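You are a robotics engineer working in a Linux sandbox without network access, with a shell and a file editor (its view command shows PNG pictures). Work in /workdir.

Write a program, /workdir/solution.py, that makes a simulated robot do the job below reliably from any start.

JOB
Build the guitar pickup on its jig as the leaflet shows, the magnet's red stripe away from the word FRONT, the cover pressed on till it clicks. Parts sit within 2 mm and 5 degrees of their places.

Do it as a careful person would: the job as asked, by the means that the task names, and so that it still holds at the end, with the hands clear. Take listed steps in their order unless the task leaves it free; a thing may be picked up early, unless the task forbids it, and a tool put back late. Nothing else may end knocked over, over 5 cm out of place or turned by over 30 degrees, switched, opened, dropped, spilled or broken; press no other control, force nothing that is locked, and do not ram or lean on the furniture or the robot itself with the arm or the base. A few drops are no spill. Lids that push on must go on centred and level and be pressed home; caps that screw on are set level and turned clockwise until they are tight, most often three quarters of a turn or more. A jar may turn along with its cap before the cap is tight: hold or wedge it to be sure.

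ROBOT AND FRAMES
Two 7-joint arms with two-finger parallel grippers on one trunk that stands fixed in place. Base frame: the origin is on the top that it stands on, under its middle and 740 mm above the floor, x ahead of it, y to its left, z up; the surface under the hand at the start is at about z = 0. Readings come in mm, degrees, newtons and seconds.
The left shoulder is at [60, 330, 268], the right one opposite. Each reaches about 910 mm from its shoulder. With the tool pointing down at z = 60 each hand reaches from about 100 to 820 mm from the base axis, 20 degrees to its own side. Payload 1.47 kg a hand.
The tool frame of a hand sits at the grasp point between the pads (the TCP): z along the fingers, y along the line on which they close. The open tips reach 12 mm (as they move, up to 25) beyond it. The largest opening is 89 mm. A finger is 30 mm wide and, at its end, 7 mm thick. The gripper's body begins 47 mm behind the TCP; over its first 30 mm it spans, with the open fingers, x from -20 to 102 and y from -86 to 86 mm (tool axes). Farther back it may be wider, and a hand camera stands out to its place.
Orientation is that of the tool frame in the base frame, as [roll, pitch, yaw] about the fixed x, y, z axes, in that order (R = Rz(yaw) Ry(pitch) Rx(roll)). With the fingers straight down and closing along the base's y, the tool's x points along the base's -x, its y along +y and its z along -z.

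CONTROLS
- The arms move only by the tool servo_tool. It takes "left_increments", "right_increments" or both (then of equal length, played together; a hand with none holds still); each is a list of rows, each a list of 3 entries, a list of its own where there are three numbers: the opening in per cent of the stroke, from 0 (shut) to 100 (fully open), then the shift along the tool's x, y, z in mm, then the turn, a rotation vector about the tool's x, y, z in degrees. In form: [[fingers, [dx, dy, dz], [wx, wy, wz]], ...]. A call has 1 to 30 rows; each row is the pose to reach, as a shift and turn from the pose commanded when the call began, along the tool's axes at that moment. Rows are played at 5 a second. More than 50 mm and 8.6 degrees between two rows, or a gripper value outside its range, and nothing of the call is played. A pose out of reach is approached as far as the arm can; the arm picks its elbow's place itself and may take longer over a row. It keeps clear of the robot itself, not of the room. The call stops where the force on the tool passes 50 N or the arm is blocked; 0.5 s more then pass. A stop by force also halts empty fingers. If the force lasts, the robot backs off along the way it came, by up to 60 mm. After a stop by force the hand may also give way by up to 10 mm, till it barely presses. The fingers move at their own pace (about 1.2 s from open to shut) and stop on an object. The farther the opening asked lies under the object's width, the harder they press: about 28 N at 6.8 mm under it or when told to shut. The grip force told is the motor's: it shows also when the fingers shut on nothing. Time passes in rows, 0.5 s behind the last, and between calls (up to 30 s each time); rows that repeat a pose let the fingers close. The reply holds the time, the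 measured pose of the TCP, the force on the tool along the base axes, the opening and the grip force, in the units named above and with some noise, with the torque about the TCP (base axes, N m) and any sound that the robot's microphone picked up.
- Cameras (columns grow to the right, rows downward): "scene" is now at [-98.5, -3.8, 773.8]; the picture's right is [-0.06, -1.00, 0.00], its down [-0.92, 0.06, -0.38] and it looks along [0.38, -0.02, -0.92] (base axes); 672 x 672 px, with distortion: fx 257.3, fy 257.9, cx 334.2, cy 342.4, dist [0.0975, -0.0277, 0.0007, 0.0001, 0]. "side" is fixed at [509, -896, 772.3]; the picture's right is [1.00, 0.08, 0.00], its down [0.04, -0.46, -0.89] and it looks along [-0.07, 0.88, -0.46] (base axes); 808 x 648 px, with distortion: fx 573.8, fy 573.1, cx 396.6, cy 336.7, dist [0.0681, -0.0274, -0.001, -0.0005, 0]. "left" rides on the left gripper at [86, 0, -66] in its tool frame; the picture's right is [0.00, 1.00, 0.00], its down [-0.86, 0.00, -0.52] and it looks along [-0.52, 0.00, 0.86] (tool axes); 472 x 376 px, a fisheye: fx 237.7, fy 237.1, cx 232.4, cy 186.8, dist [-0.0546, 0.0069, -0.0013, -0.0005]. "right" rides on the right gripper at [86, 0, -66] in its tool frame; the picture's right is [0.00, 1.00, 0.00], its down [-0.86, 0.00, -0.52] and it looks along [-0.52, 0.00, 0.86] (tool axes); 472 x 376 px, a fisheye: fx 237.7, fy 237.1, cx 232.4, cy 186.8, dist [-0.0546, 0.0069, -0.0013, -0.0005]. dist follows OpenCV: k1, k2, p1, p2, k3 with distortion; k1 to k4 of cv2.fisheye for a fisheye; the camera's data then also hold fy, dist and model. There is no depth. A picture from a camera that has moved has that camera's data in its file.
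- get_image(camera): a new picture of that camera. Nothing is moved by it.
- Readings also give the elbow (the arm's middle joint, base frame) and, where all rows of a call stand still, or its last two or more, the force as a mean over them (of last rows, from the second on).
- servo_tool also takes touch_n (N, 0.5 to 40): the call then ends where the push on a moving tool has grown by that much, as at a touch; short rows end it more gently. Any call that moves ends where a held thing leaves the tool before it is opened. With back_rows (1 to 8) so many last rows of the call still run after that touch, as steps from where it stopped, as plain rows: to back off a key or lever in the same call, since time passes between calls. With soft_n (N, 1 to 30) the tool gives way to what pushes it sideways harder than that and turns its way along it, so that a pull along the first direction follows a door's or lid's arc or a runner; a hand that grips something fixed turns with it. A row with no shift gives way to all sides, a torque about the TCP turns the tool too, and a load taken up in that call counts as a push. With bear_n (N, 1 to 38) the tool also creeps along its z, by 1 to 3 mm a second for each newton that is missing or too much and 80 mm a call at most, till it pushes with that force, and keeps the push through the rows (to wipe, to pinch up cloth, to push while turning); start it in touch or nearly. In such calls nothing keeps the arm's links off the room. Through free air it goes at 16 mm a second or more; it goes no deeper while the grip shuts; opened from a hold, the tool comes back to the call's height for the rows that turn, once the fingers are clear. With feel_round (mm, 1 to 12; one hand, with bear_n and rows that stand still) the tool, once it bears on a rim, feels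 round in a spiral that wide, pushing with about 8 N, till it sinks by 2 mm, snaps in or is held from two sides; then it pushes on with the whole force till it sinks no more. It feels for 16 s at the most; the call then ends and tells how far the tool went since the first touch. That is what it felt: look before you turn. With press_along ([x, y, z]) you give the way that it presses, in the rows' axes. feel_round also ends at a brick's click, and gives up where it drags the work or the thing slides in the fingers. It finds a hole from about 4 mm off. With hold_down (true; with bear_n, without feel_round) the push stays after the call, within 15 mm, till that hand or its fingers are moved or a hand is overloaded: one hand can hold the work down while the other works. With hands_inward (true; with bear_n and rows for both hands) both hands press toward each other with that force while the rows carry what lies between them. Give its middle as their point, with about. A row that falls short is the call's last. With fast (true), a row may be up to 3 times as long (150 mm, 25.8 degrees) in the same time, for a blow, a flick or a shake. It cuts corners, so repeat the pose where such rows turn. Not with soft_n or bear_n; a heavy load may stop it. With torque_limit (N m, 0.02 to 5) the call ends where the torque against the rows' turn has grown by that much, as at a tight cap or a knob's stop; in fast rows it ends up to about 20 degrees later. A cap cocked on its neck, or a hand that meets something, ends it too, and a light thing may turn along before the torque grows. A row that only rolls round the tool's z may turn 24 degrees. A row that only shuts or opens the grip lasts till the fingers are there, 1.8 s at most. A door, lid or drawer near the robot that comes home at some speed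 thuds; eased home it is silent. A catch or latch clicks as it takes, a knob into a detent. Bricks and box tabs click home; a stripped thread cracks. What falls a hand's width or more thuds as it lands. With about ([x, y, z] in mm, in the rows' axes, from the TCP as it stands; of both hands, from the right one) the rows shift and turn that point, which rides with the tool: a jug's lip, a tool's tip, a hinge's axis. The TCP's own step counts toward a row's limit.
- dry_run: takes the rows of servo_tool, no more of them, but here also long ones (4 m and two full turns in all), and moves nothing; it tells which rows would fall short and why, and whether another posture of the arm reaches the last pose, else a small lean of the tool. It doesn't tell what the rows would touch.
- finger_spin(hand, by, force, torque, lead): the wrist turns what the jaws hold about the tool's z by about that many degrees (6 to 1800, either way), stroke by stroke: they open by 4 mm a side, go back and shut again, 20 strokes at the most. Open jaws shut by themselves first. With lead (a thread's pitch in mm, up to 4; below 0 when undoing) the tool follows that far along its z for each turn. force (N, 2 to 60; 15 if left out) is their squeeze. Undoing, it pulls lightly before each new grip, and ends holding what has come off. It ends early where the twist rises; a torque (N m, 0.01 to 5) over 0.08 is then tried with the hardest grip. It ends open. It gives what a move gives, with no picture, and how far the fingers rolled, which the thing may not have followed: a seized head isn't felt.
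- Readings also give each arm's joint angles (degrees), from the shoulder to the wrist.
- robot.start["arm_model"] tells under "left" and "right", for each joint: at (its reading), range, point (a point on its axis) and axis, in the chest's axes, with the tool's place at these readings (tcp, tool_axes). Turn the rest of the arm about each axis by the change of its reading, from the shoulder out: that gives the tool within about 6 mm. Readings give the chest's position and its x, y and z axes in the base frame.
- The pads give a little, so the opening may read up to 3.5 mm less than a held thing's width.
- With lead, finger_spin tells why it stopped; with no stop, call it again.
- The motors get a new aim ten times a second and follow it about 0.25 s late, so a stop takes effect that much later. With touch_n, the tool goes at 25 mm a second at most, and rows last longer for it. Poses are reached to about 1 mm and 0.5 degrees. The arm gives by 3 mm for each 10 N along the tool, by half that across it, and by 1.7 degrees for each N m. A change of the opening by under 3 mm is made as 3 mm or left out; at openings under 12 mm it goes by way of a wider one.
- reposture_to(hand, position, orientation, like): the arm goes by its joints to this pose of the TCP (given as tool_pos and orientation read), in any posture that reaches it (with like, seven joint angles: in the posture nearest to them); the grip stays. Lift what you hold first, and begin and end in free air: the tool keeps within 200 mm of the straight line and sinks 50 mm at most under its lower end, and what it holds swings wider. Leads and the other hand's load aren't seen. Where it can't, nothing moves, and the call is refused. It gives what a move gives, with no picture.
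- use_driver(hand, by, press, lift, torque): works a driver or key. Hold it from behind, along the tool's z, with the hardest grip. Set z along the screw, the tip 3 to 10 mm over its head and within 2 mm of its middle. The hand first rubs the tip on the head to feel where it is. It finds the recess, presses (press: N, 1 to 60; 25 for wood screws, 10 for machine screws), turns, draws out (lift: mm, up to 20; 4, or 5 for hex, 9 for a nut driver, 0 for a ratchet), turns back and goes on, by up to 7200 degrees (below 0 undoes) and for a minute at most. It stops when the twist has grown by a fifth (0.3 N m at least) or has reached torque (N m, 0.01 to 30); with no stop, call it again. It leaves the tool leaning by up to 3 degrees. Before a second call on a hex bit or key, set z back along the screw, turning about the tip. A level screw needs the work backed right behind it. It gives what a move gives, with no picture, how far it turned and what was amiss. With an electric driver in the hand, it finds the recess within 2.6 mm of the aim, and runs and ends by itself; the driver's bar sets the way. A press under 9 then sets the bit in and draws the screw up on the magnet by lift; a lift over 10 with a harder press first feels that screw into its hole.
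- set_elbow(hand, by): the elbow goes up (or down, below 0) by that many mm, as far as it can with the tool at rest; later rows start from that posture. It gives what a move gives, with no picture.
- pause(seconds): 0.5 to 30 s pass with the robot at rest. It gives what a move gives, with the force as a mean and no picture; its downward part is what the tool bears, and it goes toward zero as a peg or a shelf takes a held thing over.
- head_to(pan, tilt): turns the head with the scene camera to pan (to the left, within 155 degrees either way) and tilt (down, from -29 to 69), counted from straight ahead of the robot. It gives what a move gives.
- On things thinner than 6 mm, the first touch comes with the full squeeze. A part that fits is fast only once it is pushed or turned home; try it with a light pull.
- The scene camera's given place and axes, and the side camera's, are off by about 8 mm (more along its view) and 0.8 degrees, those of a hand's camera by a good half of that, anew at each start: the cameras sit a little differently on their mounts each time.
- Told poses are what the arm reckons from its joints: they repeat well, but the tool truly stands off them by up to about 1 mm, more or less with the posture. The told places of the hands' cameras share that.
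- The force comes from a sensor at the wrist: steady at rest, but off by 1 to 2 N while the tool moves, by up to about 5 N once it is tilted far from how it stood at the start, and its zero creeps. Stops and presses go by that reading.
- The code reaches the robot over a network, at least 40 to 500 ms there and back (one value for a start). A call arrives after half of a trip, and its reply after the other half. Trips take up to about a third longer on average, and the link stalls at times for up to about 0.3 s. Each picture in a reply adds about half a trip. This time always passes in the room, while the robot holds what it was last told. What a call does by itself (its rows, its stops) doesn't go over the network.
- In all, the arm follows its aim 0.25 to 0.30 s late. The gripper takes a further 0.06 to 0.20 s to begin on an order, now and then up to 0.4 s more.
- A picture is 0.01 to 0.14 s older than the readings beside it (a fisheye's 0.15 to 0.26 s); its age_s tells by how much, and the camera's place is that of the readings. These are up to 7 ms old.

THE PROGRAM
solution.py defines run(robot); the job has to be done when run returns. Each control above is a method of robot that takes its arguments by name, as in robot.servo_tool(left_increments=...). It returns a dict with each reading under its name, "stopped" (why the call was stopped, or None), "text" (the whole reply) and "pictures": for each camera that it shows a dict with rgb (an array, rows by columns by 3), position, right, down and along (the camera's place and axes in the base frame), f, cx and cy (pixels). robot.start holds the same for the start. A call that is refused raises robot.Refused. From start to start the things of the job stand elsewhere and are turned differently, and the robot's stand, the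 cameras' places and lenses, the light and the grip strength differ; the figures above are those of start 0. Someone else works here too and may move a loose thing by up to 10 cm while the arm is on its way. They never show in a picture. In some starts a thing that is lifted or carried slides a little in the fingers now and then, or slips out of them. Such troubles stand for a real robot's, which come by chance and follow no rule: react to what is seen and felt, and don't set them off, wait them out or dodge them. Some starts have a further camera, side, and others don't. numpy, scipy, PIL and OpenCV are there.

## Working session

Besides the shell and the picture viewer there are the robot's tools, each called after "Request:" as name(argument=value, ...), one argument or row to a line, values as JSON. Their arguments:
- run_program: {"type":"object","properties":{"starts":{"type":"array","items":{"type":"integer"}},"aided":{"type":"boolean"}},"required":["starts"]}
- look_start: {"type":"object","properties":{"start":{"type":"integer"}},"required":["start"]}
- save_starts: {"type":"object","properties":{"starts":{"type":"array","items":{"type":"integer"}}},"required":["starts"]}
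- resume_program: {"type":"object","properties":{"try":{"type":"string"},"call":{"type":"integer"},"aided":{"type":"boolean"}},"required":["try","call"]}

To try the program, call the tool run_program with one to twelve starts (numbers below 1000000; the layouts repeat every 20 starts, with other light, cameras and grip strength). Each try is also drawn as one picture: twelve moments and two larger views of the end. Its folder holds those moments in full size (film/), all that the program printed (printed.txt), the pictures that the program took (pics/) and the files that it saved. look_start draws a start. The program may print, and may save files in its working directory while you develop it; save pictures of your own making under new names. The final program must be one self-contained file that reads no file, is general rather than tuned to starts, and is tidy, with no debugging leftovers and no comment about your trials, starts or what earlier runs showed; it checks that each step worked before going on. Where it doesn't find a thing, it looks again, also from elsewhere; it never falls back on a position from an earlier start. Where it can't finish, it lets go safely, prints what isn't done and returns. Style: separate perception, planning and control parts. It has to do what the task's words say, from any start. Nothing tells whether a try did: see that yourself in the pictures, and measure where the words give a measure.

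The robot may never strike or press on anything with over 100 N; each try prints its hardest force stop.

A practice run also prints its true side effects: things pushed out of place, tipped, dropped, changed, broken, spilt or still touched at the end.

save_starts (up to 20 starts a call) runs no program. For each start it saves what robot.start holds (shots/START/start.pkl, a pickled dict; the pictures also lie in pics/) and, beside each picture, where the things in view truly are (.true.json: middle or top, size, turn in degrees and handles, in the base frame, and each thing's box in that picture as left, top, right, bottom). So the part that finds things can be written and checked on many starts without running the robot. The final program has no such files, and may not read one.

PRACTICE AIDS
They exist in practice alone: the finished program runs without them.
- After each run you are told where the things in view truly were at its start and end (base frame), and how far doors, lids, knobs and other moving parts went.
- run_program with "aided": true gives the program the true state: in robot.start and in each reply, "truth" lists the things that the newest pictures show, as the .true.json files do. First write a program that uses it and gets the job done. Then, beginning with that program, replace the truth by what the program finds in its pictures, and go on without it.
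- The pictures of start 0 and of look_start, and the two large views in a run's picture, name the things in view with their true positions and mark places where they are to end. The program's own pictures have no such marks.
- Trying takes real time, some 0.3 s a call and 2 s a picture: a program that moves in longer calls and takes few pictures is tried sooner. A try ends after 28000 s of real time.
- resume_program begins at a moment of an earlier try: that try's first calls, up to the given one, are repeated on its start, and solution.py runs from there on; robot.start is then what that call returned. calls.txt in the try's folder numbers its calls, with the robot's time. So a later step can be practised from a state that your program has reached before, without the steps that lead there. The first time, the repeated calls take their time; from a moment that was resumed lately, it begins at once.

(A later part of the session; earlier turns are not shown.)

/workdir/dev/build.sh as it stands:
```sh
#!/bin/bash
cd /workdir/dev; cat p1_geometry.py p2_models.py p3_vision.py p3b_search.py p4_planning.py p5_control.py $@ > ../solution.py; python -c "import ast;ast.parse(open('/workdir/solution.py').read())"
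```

```bash
cd /workdir/dev && cat p5_control.py
```

```text
# ======================================================================================== control

class Hand:
    """One arm with its gripper and camera. Its poses are in the frame that the calibration makes common."""

    def __init__(self, robot, side):
        self.robot, self.side, self.state = robot, side, robot.start
        self.model = robot.start["arm_model"][side]
        self.arm, self.posture = Arm(self.model["point"][0]), self.read("joint angles")
        self.outward = 1 if side == "left" else -1
        self.home = pointing_down(300, 420 * self.outward, 280, -90 * self.outward)
        self.eye = Eye(inv(self.told) @ camera_pose(robot.start["pictures"][side]))
        self.asked, self.load, self.heard = FULL_OPENING, None, ""

    def read(self, name):
        return self.state[f"{self.side}_{name}"]

    @property
    def told(self):
        rotation = Rotation.from_euler("xyz", self.read("orientation"), degrees=True)
        return frame(rotation.as_matrix(), self.read("tool_pos"))

    @property
    def pose(self):
        return self.eye.shift @ self.told

    @property
    def opening(self):
        return self.read("gripper_width")

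    @property
    def force(self):
        return np.array(self.read("force"))

    @property
    def at_home(self):
        return gap(self.pose, self.home)[0] < 20

    @property
    def tangled(self):
        """Whether the arm has wound itself up to the end of a joint other than the wrist's roll."""
        (low, high), angles = np.transpose(self.model["range"]), np.array(self.read("joint angles"))
        return np.minimum(angles - low, high - angles)[:6].min() < 4

    def holds(self, width):
        return abs(self.opening - width) < 3.5 and self.read("gripper_force") > 5

    def rows(self, poses):
        """The poses as the robot takes them; the rotation vectors run on past half a turn."""
        here, percent = inv(self.pose), float(np.clip(100 * self.asked / FULL_OPENING, 0, 100))
        rows, last = [], np.zeros(3)
        for pose in poses:
            shift, turn = np.split(untwist(here @ pose), 2)
            last = min(turn, turn * (1 - 360 / max(norm(turn), 1e-9)), key=lambda either: norm(either - last))
            rows.append([percent, shift.tolist(), last.tolist()])
        return {f"{self.side}_increments": rows}

    def play(self, poses, **options):
        """Plays the poses as one call and tells why it stopped, if it did."""
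        try:
            self.state = self.robot.servo_tool(**self.rows(poses), **options)
        except self.robot.Refused as refusal:
            raise Trouble(f"the {self.side} arm refused a move: {refusal}") from refusal
        self.heard += str(self.state.get("heard", ""))
        return self.state["stopped"]

    def can_follow(self, way, then=()):
        """Asks the robot whether the arm gets along a way, and then on through some poses."""
        way = way + [self.arm.coordinates(pose) for pose in then]
        poses = [pose for leg in zip(way, way[1:]) for pose in self.arm.between(*leg, 200, 50)]
        try:
            return "short" not in self.robot.dry_run(**self.rows(poses[:30]))["text"]
        except self.robot.Refused:
            return False

    def follow(self, way, step=35):
        for start, end in zip(way, way[1:]):
            poses = self.arm.between(start, end, step, 7.5) if norm(end - start) > 1 else []
            for begin in range(0, len(poses), 18):
                chunk = poses[begin:begin + 18]
                stopped = self.play(chunk + chunk[-1:])
                if stopped or gap(self.pose, chunk[-1])[0] > 8:
                    raise Trouble(f"the {self.side} hand did not get through ({stopped})")

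    def line(self, goal, step=8.0, **options):
        """Moves straight to a pose nearby, and tells why it stopped, if it did."""
        start = self.pose
        change = untwist(inv(start) @ goal)
        count = math.ceil(min(max(norm(change[:3]) / step, norm(change[3:]) / 6, 1), 29))
        return self.play([start @ twist(*change * min(k / count, 1)) for k in range(1, count + 2)], **options)

    def unwind(self):
        """Lifts the hand a little and rolls the wrist away from the stop that it is nearer to."""
        sense = np.dot(self.model["axis"][6], self.model["tool_axes"][2])
        self.line(twist(-20, 0, 20) @ self.pose @ twist(rz=-math.copysign(70, sense * self.read("joint angles")[6])))

    def untangle(self):
        """Lifts the empty hand and has the robot take it home in a posture like the one that it started in."""
        self.line(twist(z=max(0, 180 - self.pose[2, 3])) @ self.pose, 15)
        try:
            if self.pose[2, 3] > 150:
                self.state = self.robot.reposture_to(hand=self.side, position=self.home[:3, 3].tolist(),
                                                     orientation=[180, 0, heading(self.home)], like=self.posture)
        except self.robot.Refused as refusal:
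            print(f"The {self.side} arm keeps its posture: {refusal}")

    def grip(self, opening):
        if abs(opening - self.asked) > 0.5:
            self.asked = opening
            self.play([self.pose] * 5)

    def lower(self, goal, direction, limit=3.0):
        """Steps along the direction to the goal, correcting sideways; tells whether it was pushed back first."""
        rest = self.force
        for _ in range(40):
            here = self.pose
            miss = goal[:3, 3] - here[:3, 3]
            left = miss @ direction
            if left < 0.7:
                return False
            step = 0.45 * (miss - left * direction) + direction * left / max(1, round(left / 1.5 - 0.2))
            turn = 0.45 * untwist(inv(here) @ goal)[3:]
            if self.play([twist(*step) @ here @ twist(0, 0, 0, *turn)]) or (rest - self.force) @ direction > limit:
                return True
        return True

    def look(self):
        picture = self.robot.get_image(camera=self.side)["pictures"][self.side]
        return View(picture, self.eye, self.told, self.opening)


class Builder:
    """Does the job, checking each step and trying again where one has not worked."""

    ATTEMPTS = 24

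    def __init__(self, robot):
        self.hands = [Hand(robot, "right"), Hand(robot, "left")]
        self.lead = self.hands[0]
        self.scene, self.failed_grasps = Scene(), []
        self.disturbed = self.clicked = False

    # ---- getting about

    def way(self, hand, goal, opening, then=()):
        """A clear way to a pose that the arm can follow, and from which it can go on through some more; or None."""
        boxes, margin = hand_boxes(opening), 12
        if hand.load is not None:
            boxes, margin = np.vstack([boxes, hand.load.box]), 8
        routes = hand.arm.routes(hand.pose, goal, boxes, Obstacles(self.scene), self.scene.jig[:3, 3], margin)
        return next((way for way in routes if hand.can_follow(way, then)), None)

    def travel(self, hand, goal, then=()):
        way = self.way(hand, goal, hand.opening, then)
        if way is None:
            raise Trouble(f"there is no clear way for the {hand.side} hand")
        hand.follow(way, 35 if hand.load is None else 15)

    def park(self, hand):
        if hand.tangled:
            hand.untangle()
        try:
            if not hand.at_home:
                self.travel(hand, hand.home)
        except Trouble:
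            hand.untangle()
            if not hand.at_home:
                raise

    def make_room(self, hand):
        for other in self.hands:
            if other is not hand:
                self.park(other)

    def choose(self, hand, options):
        """The first of the options that the arm can carry out, and the way to its start; or None."""
        ways, failed = {}, []
        for option in options:
            if len(failed) < 150 and not any(map(option.resembles, failed)):
                start = option.poses[0].tobytes()
                if start not in ways:
                    opening = option.opening if option.opening < FULL_OPENING else hand.opening
                    ways[start] = self.way(hand, option.poses[0], opening, option.poses[1:3])
                if ways[start] and (len(option.poses) <= 3 or hand.can_follow(ways[start], option.poses[1:])):
                    return option, ways[start]
                failed.append(option)
        return None

    def reach(self, offer):
        """Takes a hand to the start of the best option that it can carry out; returns both, or None."""
        batches = []
        for hand in self.hands:
            if hand.tangled:
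                hand.untangle()
            options = offer(hand)
            for option in options:
                option.cost += 60 * sum(option.resembles(other, [1]) for other in self.failed_grasps if option.move)
            for _, batch in itertools.groupby(sorted(options), lambda option: option.cost // AWKWARD):
                batch = list(batch)
                batches.append((batch[0].cost + 45 * (hand is not self.lead), hand, batch))
        for _, hand, batch in sorted(batches, key=first):
            self.make_room(hand)
            chosen = self.choose(hand, batch)
            if chosen:
                option, way = chosen
                if option.opening < FULL_OPENING:
                    hand.grip(option.opening)
                hand.follow(way)
                hand.grip(option.opening)
                self.lead = hand
                return hand, option
        return None

    def look_at(self, point, stances, count):
        """Pictures of a point from several sides."""
        views, obstacles = [], Obstacles(self.scene)

        def offer(hand):
            return outlooks(hand.arm, hand.pose, point, stances, obstacles, views)

        while len(views) < count and self.reach(offer):
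            views.append(self.lead.look())
        return views

    # ---- getting to know the scene

    def find_jig(self):
        """Looks down with both hands, from one place after another, till the jig shows."""
        for hand in self.hands:
            hand.unwind()
        for x, y, z in ((220, 150, 230), (280, 130, 290), (200, 230, 290)):
            for hand in sorted(self.hands, key=lambda hand: hand.pose[1, 3] * hand.outward):
                goal = pointing_down(x, y * hand.outward, z, 180)
                hand.follow([hand.arm.coordinates(hand.pose), hand.arm.coordinates(goal)])
            views = [hand.look() for hand in self.hands]
            self.scene.jig = find_jig(views)
            if self.scene.jig is not None:
                return views
        raise Trouble("the jig is not to be seen")

    def touch_jig(self, hand):
        """The height of the jig's foot as this arm tells it, from a touch on the pad."""
        tips, arm = tip_reach(20), hand.arm
        above = [self.scene.jig @ pointing_down(0, 0, JIG_PAD + tips + 12, yaw) for yaw in (90, -90)]
        self.travel(hand, min(above, key=lambda pose: arm.strain(pose) + abs(arm.turn(pose) - arm.turn(hand.pose))))
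        hand.grip(20)
        start = hand.pose
        if not hand.line(twist(z=-18) @ start, 1.5, touch_n=3):
            raise Trouble("the jig's pad is not where it seems to be")
        height = hand.pose[2, 3] - tips - JIG_PAD
        hand.line(twist(z=10) @ start)
        hand.grip(FULL_OPENING)
        return height

    def calibrate(self, hand, overview):
        """Finds how the hand's camera sits and how the arm is off, from a round of pictures of the jig."""
        self.make_room(hand)
        jig, views = self.scene.jig.copy(), [overview]
        jig[2, 3] = self.touch_jig(hand)
        for turn, back, z in ((135, 10, 82), (90, 0, 190), (45, 10, 82), (-45, 10, 82), (-90, 0, 190), (-135, 10, 82)):
            yaw = hand.arm.azimuth(jig[:3, 3]) - turn * hand.outward
            self.travel(hand, pointing_down(*jig[:2, 3], z, yaw) @ twist(back))
            views.append(hand.look())
        told = calibrate(JIG, jig, views)
        if hand is self.hands[0]:
            self.scene.move_jig(twist(*told[:2, 3], BOARD_TOP, rz=heading(told)))
        hand.eye.shift = twist(*(self.scene.jig - told)[:3, 3])
        if np.mean([agreement(JIG, self.scene.jig, view) for view in views]) < 0.55:
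            raise Trouble(f"the {hand.side} camera's pictures do not agree")
        return [view for view in views if view.tool[2, 3] > 150]

    def survey(self):
        scene, overviews = self.scene, self.find_jig()
        for view in overviews:
            view.balance(board_grey(view, scene.jig))
        scene.sight_room(overviews)
        views = [view for hand, overview in zip(self.hands, overviews) for view in self.calibrate(hand, overview)]
        self.lead = self.hands[-1]
        scene.sight_room(views)
        for part in (MAGNET, COVER, CREAM, BASEPLATE, BLACK):
            scene.seek(part, views)

    def find(self, part, near):
        """Looks for a part from higher up, first where it was last, then all round the jig."""
        views = self.look_at(near, WIDE, 2)
        places = [apply(self.scene.jig, np.array([x, y, 0])) for x, y in ((0, -90), (-150, 0), (0, 120), (150, 0))]
        while not (views and self.scene.seek(part, views, near)):
            if not places:
                raise Trouble(f"the {part.name} is not to be seen")
            views += self.look_at(places.pop(), WIDE, 2)

    def examine(self, part):
        """Measures a loose part from close by; it and its neighbours are looked for again if they have been moved."""
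        scene = self.scene
        for lost in [other for other in PARTS if other not in scene.loose and other not in scene.fitted]:
            self.find(lost, scene.jig[:3, 3])
        for _ in range(4):
            point = scene.middle(part)
            self.lead = min(self.hands, key=lambda hand: effort(hand.arm, scene, part) + 10 * (hand is not self.lead))
            views = self.look_at(point, CLOSE, 2)
            if len(views) == 2 and scene.measure(part, views):
                for other in scene.missing(views[-1]):
                    if other is not part:
                        self.find(other, scene.middle(other))
                return
            self.find(part, point)
        raise Trouble(f"the {part.name} cannot be made out")

    # ---- handling the parts

    def take(self, hand, move):
        """Grips the part that the hand stands over, and lifts it."""
        scene, part = self.scene, move.part
        if not scene.confirm(part, hand.look()):
            raise Trouble(f"the {part.name} has been moved")
        pose = scene.loose[part]
        grasp = pose @ move.tool
        if hand.line(grasp @ twist(z=-5), 2.5, touch_n=6):
            raise Trouble(f"the fingers met something above the {part.name}")
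        hand.lower(grasp, grasp[:3, 2])
        if gap(hand.pose, grasp)[0] > 2.2:
            raise Trouble(f"the fingers met something beside the {part.name}")
        hand.grip(max(move.width - 8, 0))
        if not hand.holds(move.width):
            raise Trouble(f"the fingers missed the {part.name}")
        hand.load = Load(part, scene.loose.pop(part), hand.look())
        lowest = apply(hand.pose, corners(hand.load.box))[:, 2].min()
        if hand.line(twist(z=max(38 - lowest, part.entry + 4)) @ hand.pose, 4):
            raise Trouble(f"the {part.name} did not come up")

    def lay(self, hand, target):
        goal = target @ inv(hand.load.pose)
        self.travel(hand, twist(z=25) @ goal, [goal])
        if not hand.line(twist(z=8) @ goal, 2.5, touch_n=5):
            hand.lower(twist(z=-4) @ goal, -UP, 2.0)

    def insert(self, hand, move):
        """Lowers the part over its guides; where it stands on them, lifts it and aims a little aside."""
        scene, load, part = self.scene, hand.load, move.part
        turn, above = inv(scene.seat(part)) @ move.target, twist(z=part.entry + 6)
        self.travel(hand, above @ move.target @ inv(load.pose))
        misses = []
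        while len(misses) < 7:
            view = hand.look()
            if not (hand.holds(move.width) and load.follow(view)):
                raise Trouble(f"the {part.name} has slipped")
            scene.sight_jig([view], [(part.shape, hand.pose @ load.pose)])
            target = scene.seat(part) @ turn
            centred = target @ inv(load.pose)
            goal = centred @ twist(*next_aim(misses))
            hand.line(twist(z=part.entry + 4) @ goal)
            hand.lower(twist(z=-2.5) @ goal, -UP)
            if (hand.pose @ load.pose - target)[2, 3] < part.slack:
                return
            misses.append((inv(centred) @ hand.pose)[:2, 3])
            hand.line(twist(z=(above @ goal - hand.pose)[2, 3]) @ hand.pose, 3)
        raise Trouble(f"the {part.name} does not go in")

    def release(self, hand, opening):
        """Opens the fingers and draws them back; what they held is then expected where it was let go."""
        if hand.load is not None:
            self.scene.loose[hand.load.part], hand.load = hand.pose @ hand.load.pose, None
        hand.grip(opening)
        hand.line(hand.pose @ twist(z=-28), 6)

    def carry_out(self, hand, option):
        move, origin = option.move, self.scene.loose[option.move.part]
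        try:
            self.take(hand, move)
            if move.fits:
                self.insert(hand, move)
            else:
                self.lay(hand, move.target)
        except Trouble:
            self.failed_grasps.append(option)
            if hand.load is not None and hand.holds(move.width):
                self.put_back(hand, origin)
            raise
        finally:
            self.release(hand, move.opening)

    def put_back(self, hand, origin):
        """Sets the load down where it came from or, failing that, straight below."""
        try:
            self.lay(hand, origin)
        except Trouble:
            hand.line(twist(z=-apply(hand.pose, corners(hand.load.box))[:, 2].min()) @ hand.pose, 3, touch_n=4)

    def start_laying(self, part):
        """Takes a hand to a part in order to lay it on a free spot; returns the hand and its option, or None."""
        return self.reach(lambda hand: layings(hand.arm, self.scene, part))

    def start_move(self, part):
        """Takes a hand to the part: to fit it, else to lay it handier, else to take a neighbour out of its way."""
        scene, found = self.scene, None
        distance = {other: norm(scene.middle(other) - scene.middle(part)) for other in scene.loose if other is not part}
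        in_the_way = sorted(filter(scene.on_jig, distance), key=lambda other: -scene.middle(other)[2])
        if not in_the_way:
            found = self.reach(lambda hand: fittings(hand.arm, scene, part)) or self.start_laying(part)
        for other in in_the_way or sorted((other for other in distance if distance[other] < 90), key=distance.get):
            if not found:
                self.examine(other)
                found = self.start_laying(other)
        if not found:
            raise Trouble(f"the {part.name} lies out of the hands' reach")
        return found

    def touch_down(self, spot, opening):
        """Sets the finger tips down on a spot, with the pads along its x axis; returns the hand and its aim."""
        found = self.reach(lambda hand: touches(hand.arm, spot, opening))
        if not found:
            raise Trouble("the jig lies out of the hands' reach")
        hand, on = found[0], found[1].poses[-1]
        hand.line(twist(z=7) @ on)
        hand.lower(twist(z=-3) @ on, -UP, 2.0)
        return hand, on

    def check(self, part):
        """Looks whether the part sits in its place; if it does not, it counts as loose."""
        views = self.look_at(apply(self.scene.seat(part), part.shape.middle), CLOSE, 2)
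        offset = self.scene.offset(part, views) if views else None
        if offset is not None and (abs(offset) < part.tolerance).all():
            self.scene.note_fitted(part, views)
        return part in self.scene.fitted

    def inspect(self):
        """After something has fallen on the jig or been taken off it, looks whether the rest is still in place."""
        disturbed, self.disturbed = self.disturbed, False
        if disturbed and self.scene.fitted:
            views = self.look_at(apply(self.scene.seat(MAGNET), MAGNET.shape.middle), CLOSE, 2)
            if not self.scene.audit(views):
                raise Trouble("a part that was fitted is out of its place")

    def press_cover(self):
        """Presses on the cover's long rims with the finger tips till it clicks."""
        hand, aim = self.touch_down(self.scene.pose(COVER) @ twist(z=COVER.shape.bounds[1, 2] + 1), 24)
        hand.heard = ""
        for force in (24, 31, 38):
            hand.play([twist(z=(hand.pose - aim)[2, 3]) @ aim] * 4, bear_n=force)
            self.clicked = "snap" in hand.heard
            if self.clicked:
                break
        hand.line(twist(z=30) @ hand.pose, 4)
        if not (self.check(COVER) and self.clicked):
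            raise Trouble("the cover is not home")

    def advance(self, part):
        """Takes one step with a loose part: accepts it where it lies, fits it or lays it handier."""
        self.examine(part)
        self.inspect()
        if self.scene.near_seat(part) and self.check(part):
            return
        if self.clicked:
            raise Trouble(f"the cover has clicked, but the {part.name} does not show in its place")
        hand, option = self.start_move(part)
        self.disturbed = self.scene.on_jig(option.move.part)
        self.carry_out(hand, option)
        if option.move.fits and not self.check(part):
            raise Trouble(f"the {part.name} does not sit right")

    def assemble(self):
        attempts = dict.fromkeys(PARTS, self.ATTEMPTS)
        while self.undone():
            part = next((part for part in PARTS if part not in self.scene.fitted), COVER)
            if not attempts[part]:
                raise Trouble(f"the {part.name} could not be fitted")
            attempts[part] -= 1
            try:
                if part in self.scene.fitted:
                    self.press_cover()
                else:
                    self.advance(part)
            except Trouble as trouble:
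                self.disturbed = True
                print(f"Trying again: {trouble}.")

    def undone(self):
        loose = [f"the {part.name} is not fitted" for part in PARTS if part not in self.scene.fitted]
        return loose + ["the cover is not pressed home"] * (not self.clicked)

    def withdraw(self):
        for hand in sorted(self.hands, key=lambda hand: hand is not self.lead):
            try:
                self.park(hand)
            except Trouble as trouble:
                print(f"The {hand.side} hand stays where it is, as {trouble}.")

    def build(self):
        try:
            self.survey()
            self.assemble()
        except Trouble as trouble:
            print(f"Gave up, as {trouble}. Not done: {', '.join(self.undone())}.")
        else:
            print("The pickup is built, and its cover has clicked.")
        if self.scene.board is not None:
            self.withdraw()


def run(robot):
    Builder(robot).build()
```

```bash
cd /workdir/dev && ./build.sh && awk 'length>120' ../solution.py | wc -l && cp ../solution.py final_v2.py && cat lg.py s11.py s27.py d3.py d7.py mkres.py | head -330
```

```text
0
exec(open('/workdir/dev/lib.py').read())
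PT={p.name.split()[0]:p for p in PARTS}
def loadlog(run):
    L=pickle.load(open(glob.glob(f'/workdir/runs/{run}*/log.pkl')[0],'rb'))
    eyes={s:Eye(*e) for s,e in L['eyes'].items()}
    V=[View(s,eyes[s['side']],s['tool'],s['opening']) for s in L['shots']]
    for v,s in zip(V,L['shots']): v.truth={t['name']:t for t in s['truth'] or []}; v.call=s['call']
    S=Scene(); c=L['scene']; S.jig,S.board=c['jig'],c['board']; lf=c['leaflet']
    if lf is not None: S.room=[(leaflet_shape(lf[1]),lf[0]@twist(rx=-LEAFLET_SLOPE))]
    S.fitted={PT[n.split()[0]]:v for n,v in c['fitted'].items()}; S.loose={PT[n.split()[0]]:v for n,v in c['loose'].items()}
    return V,S
def crop(v,point,r=45,size=380,things=(),gain=1.2):
    c=v.project(np.array([point],float))[0]; k=r*237/norm(v.camera[:3,3]-point)
    box=np.r_[np.maximum(c-k,0),c+k].astype(int)
    return overlay(v,list(things) or [(JIG,twist(*point))],box=box,dots=bool(things),size=size,gain=gain)
import re
def arrs(l): return [np.array(a.replace(',',' ').split(),float) for a in re.findall(r'\[([-\d\s.,e+]+)\]',l[l.index(']')+1:])]
def topose(a): return frame(Rotation.from_euler('xyz',a[3:],degrees=True).as_matrix(),a[:3])
def runs(pat='0[23]*'):
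    for f in sorted(glob.glob(f'/workdir/runs/{pat}/log.txt')):
        run=f.split('/')[3]
        try: V,S=loadlog(run)
        except Exception as e: continue
        yield run,V,S,open(f).read().split('\n')
exec(open('/workdir/dev/lib.py').read())
R=pickle.load(open('/workdir/dev/poses.pkl','rb')); PT=dict(zip(SH,PARTS)); arms={'L':Arm((60,330)),'R':Arm((60,-330))}
for k in eval(sys.argv[1]):
    if k not in SETS: continue
    D=loadfull(k); S=Scene(); S.jig,S.board=D['jig'],D['board']; S.room=[find_leaflet(D["wide"],S.board)]; t0=time.time(); msg=f'{k:2d}'
    for p in (MAGNET,COVER,CREAM,BASEPLATE,BLACK):
        if not S.seek(p,D['wide']): msg+=f' NOTFOUND {p.name}'
    t1=time.time()
    for n,p in PT.items():
        vs=[v for v in D['views'] if v.tag==NAMES[n]]
        ok=S.measure(p,vs)
        if not ok: S.seek(p,vs[1:]); msg+=' (moved)'
        m=twist(*p.shape.middle); e=min((untwist(inv(R[k,n]@m)@S.loose[p]@m@twist(rz=a)) for a in p.turns),key=lambda e:norm(e[3:]))
        msg+=f' | {n[:5]} t{tilt(S.loose[p]):.0f}'+(f' ERR{e}' if norm(e[:3])>1.3 or norm(e[3:])>7 else '')
        gone=[q.name for v in vs for q in S.missing(v)]
        if gone: msg+=f' gone{gone}'
        o={a:fittings(arm,S,p) for a,arm in arms.items()}
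        if not any(o.values()): o={a:layings(arm,S,p) for a,arm in arms.items()}; msg+=' LAY'
        msg+=' '+'/'.join(f'{min(v).cost:.0f}' if v else '-' for v in o.values())
        del S.loose[p]; S.fitted[p]=inv(S.jig)@S.seat(p)
    print(msg,f'{t1-t0:.0f}+{time.time()-t1:.0f}s',flush=True)
exec(open('/workdir/dev/lg.py').read())
ims=[]
for run,ids in (('040_start70',(28,29,50,51,56,57)),('040_start74',(24,25,40,41,46,47))):
    V,S=loadlog(run)
    for k in ids:
        c=np.array(V[k].truth['pickup baseplate']['centre'],float) if 'pickup baseplate' in V[k].truth else c
        ims.append(crop(V[k],c,r=60,size=300))
montage(ims,6)

# ---- development logging
import warnings; warnings.filterwarnings('ignore',message='Gimbal')
import pickle, time as _time, traceback as _tb
np.set_printoptions(suppress=True, precision=2, linewidth=220)
_LOG=dict(shots=[]); _T0=_time.time(); _N=[0]; _STATE=[None]
def _show(T): return np.round(np.r_[T[:3,3],Rotation.from_matrix(T[:3,:3]).as_euler('xyz',degrees=True)],1)
_F=open('log.txt','w')
def _p(*a): print(f'[{_N[0]} {_time.time()-_T0:.0f}s]',*a,flush=True,file=_F)
_print=print
def print(*a,**k):
    _print(*a,**k)
    if 'file' not in k: _print('>>>',*a,file=_F,flush=True)
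def _wrap(cls,name,after=None,before=None):
    f=getattr(cls,name)
    def g(*a,**k):
        if before: before(*a,**k)
        r=f(*a,**k)
        if after: after(r,*a,**k)
        return r
    setattr(cls,name,g)
_NAMES={'baseplate':'pickup baseplate','magnet':'bar magnet','black bobbin':'black coil bobbin','cream bobbin':'cream coil bobbin','cover':'pickup cover'}
def _tr(part):
    for t in (_STATE[0] or []):
        if t['name']==_NAMES[part.name]: return f"true {t['centre']} y{t['yaw']} t{t['tilt']}"
    return ''
def _played(r,h,poses,**k):
    _N[0]+=1
    if r and 'touch_n' not in k or h.state.get('heard'): _p('  play',h.side,'stopped',r,'heard',h.state.get('heard'),_show(h.pose),h.force)
    elif r: _p('  touch',h.side,_show(h.pose),h.force)
    if 'bear_n' in k: _p('  bear',k,_show(h.pose),h.force)
_wrap(Hand,'play',_played)
class _Robot:
    def __init__(self,r): self.r=r; self.text=''
    def __getattr__(self,n): return getattr(self.r,n)
    def dry_run(self,**k):
        try: o=self.r.dry_run(**k); self.text=o['text']; return o
        except self.r.Refused as e: self.text='REFUSED '+str(e); raise
def _dry(r,h,way,then=()):
    _N[0]+=1
    if not r: _p('  dry run fails',h.side,len(way),np.round(way[0]),np.round(way[-1]),np.round(h.read('joint angles')),h.robot.text.replace('hand would fall short',''))
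_wrap(Hand,'can_follow',_dry)
def _look(self):
    o=self.robot.get_image(camera=self.side); p=o['pictures'][self.side]; _N[0]+=1; _STATE[0]=o.get('truth')
    v=View(p,self.eye,self.told,self.opening); v.id=len(_LOG['shots'])
    _LOG['shots'].append(dict(p,side=self.side,tool=self.told,opening=self.opening,truth=o.get('truth'),call=_N[0]))
    return v
Hand.look=_look
def _leaf(s): return (s.room[0][1]@twist(rx=LEAFLET_SLOPE),2*s.room[0][0].bounds[1,0]-30) if s.room else None
def _ids(views): return [v.id for v in views]
def _pose(s,p): return (_show(s.pose(p)),) if p in s.loose or p in s.fitted else ()
_wrap(Scene,'seek',lambda r,s,p,v,n=None:_p('seek',p.name,r,_ids(v),*_pose(s,p),_tr(p)))
_wrap(Scene,'measure',lambda r,s,p,v:_p('measure',p.name,r,_ids(v),*_pose(s,p),[round(s.shows(p,s.pose(p),w),2) for w in v],_tr(p)))
_wrap(Scene,'confirm',lambda r,s,p,v:_p('confirm',p.name,r,v.id,*_pose(s,p),round(s.shows(p,s.pose(p),v),2),_tr(p)))
_wrap(Scene,'missing',lambda r,s,v:r and _p('missing',[p.name for p in r],v.id))
_wrap(Scene,'audit',lambda r,s,v:_p('audit',_ids(v),[p.name for p in s.fitted],[(p.name[:3],[round(s.shows(p,s.pose(p),w),2) for w in v]) for p in PARTS if p in s.fitted or s.on_jig(p)]))
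_wrap(Scene,'sight_jig',lambda r,s,v,o=():_p('  jig',_ids(v),_show(s.jig)))
_wrap(Scene,'sight_room',lambda r,s,v:_p('room',_show(s.jig),_show(s.board),s.room and (_show(_leaf(s)[0]),_leaf(s)[1])))
def _seated(r,s,p,v):
    seat=s.seat(p); o=s.things(p); pose=refine(p.shape,seat,v,[2,2,2,3,3,3],(4,3,2,2,1.5),o)
    _p('offset',p.name,r is not None,_ids(v),untwist(inv(seat)@pose),[round(s.shows(p,pose,w),2) for w in v],np.array([colouring(w,p.shape,pose,pose[None],o)[0] for w in v]),_tr(p))
_wrap(Scene,'offset',_seated)
_wrap(Load,'__init__',lambda r,l,p,pose,v:_p('  load',v.id,_show(l.pose),'unbound',_show(l.unbound),'prior',_show(inv(v.tool)@pose),round(l.fit(v,l.SIDEWAYS,(1.5,))[0],2)))
_wrap(Load,'follow',lambda r,l,v:_p('  follow',r,v.id,_show(l.pose),'unbound',_show(l.fit(v,l.ANY_WAY,(3,2,1.5))[1]),'side',_show(l.fit(v,l.SIDEWAYS,(3,2,1.5))[1]),round(l.fit(v,l.SIDEWAYS,(3,2,1.5))[0],2),_tr(l.part)))
_wrap(Builder,'calibrate',lambda r,b,h,o:_p('calibrated',h.side,_show(h.eye.mount),untwist(h.eye.shift)[:3],h.eye.grey))
_wrap(Builder,'start_move',lambda r,b,p:_p('MOVE',r[0].side,r[1].move.part.name,'fit' if r[1].move.fits else 'LAY',_show(r[1].move.tool),r[1].opening,'cost',round(r[1].cost),'at',_show(r[1].poses[1]),'to',_show(r[1].move.target)))
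_wrap(Hand,'untangle',lambda r,h:_p('UNTANGLED',h.side,_show(h.pose),np.round(h.read('joint angles'))),lambda h:_p('UNTANGLE',h.side,_show(h.pose),np.round(h.read('joint angles'))))
_wrap(Builder,'find',None,lambda b,p,n:_p('find',p.name,n))
_wrap(Builder,'release',None,lambda b,h,o:_p('  release',_show(h.pose@h.load.pose) if h.load else None,h.opening,h.read('gripper_force')))
_wrap(Hand,'lower',lambda r,h,g,d,l=3:_p('  lower',r,untwist(inv(g)@h.pose),h.force,h.opening))
def run(robot):
    b=Builder(_Robot(robot))
    try: b.build()
    except Exception: print(_tb.format_exc())
    _LOG['eyes']={h.side:(h.eye.mount,h.eye.shift,h.eye.grey) for h in b.hands}
    _LOG['scene']=dict(jig=b.scene.jig,board=b.scene.board,leaflet=_leaf(b.scene),fitted={p.name:v for p,v in b.scene.fitted.items()},loose={p.name:v for p,v in b.scene.loose.items()})
    pickle.dump(_LOG,open('log.pkl','wb')); _p('END t',b.lead.state['t'])

# ---- development: drops on purpose along the way and over the assembly
import os as _os
_RNG=np.random.default_rng(int.from_bytes(_os.urandom(4),'little'))
_TODO=[BASEPLATE,MAGNET,MAGNET,MAGNET,BLACK,CREAM,COVER]
_insert=Builder.insert
def _drop(self,hand,move):
    part=move.part
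    if part not in _TODO: return _insert(self,hand,move)
    _TODO.remove(part); r=_RNG
    s=r.choice([3,8,16]); t=move.target@twist(*r.normal(size=2)*s,part.entry+r.uniform(10,30),rz=r.normal()*s*1.5)@twist(rx=r.uniform(-1,1)*20)
    if r.random()<0.5:
        here=hand.pose@hand.load.pose; f=r.uniform(0,0.8); t[:2,3]+=f*(here-t)[:2,3]
    try: self.travel(hand,t@inv(hand.load.pose))
    except Trouble: return _insert(self,hand,move)
    a=hand.asked; hand.grip(min(move.width+12,FULL_OPENING)); hand.grip(a)
    _p('SABOTAGE',part.name,_show(t))
    raise Trouble(f'dropped')
Builder.insert=_drop
exec(open('/workdir/dev/rb.py').read())
import base64
run,start,fitted=sys.argv[1],int(sys.argv[2]),eval(sys.argv[3])
V,S=rebuild(run)
for name,ids in fitted: S.note_fitted(PT[name],[V[i] for i in ids])
st=pickle.load(open(f'/workdir/shots/{start%20}/start.pkl','rb'))
for p in st['pictures'].values(): p.pop('rgb')
eyes={v.side:(v.eye.mount,v.eye.shift,v.eye.grey) for v in V.values()}
blob=dict(st=st,eyes=eyes,jig=S.jig,board=S.board,leaf=(2*S.room[0][0].bounds[1,0]-30,S.room[0][1]),loose={p.name:v for p,v in S.loose.items()},fitted={p.name:v for p,v in S.fitted.items()})
open('d6.py','w').write(f'''
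import base64
_B=pickle.loads(base64.b64decode({base64.b64encode(pickle.dumps(blob))!r}))
def _survey(self):
    s=self.scene; P={{p.name:p for p in PARTS}}
    for h in self.hands:
        h.eye=Eye(*_B['eyes'][h.side]); h.state=h.robot.r.pause(seconds=0.5); h.asked=h.opening
    s.jig,s.board=_B['jig'],_B['board']; s.room=[(leaflet_shape(_B['leaf'][0]),_B['leaf'][1])]
    s.loose={{P[n]:v for n,v in _B['loose'].items()}}; s.fitted={{P[n]:v for n,v in _B['fitted'].items()}}
    s.loose[MAGNET]=twist(-5,15,25)@s.seat(MAGNET); self.lead=self.hands[1]; self.disturbed=True
Builder.survey=_survey
_Robot.start=_B['st']
''')
```

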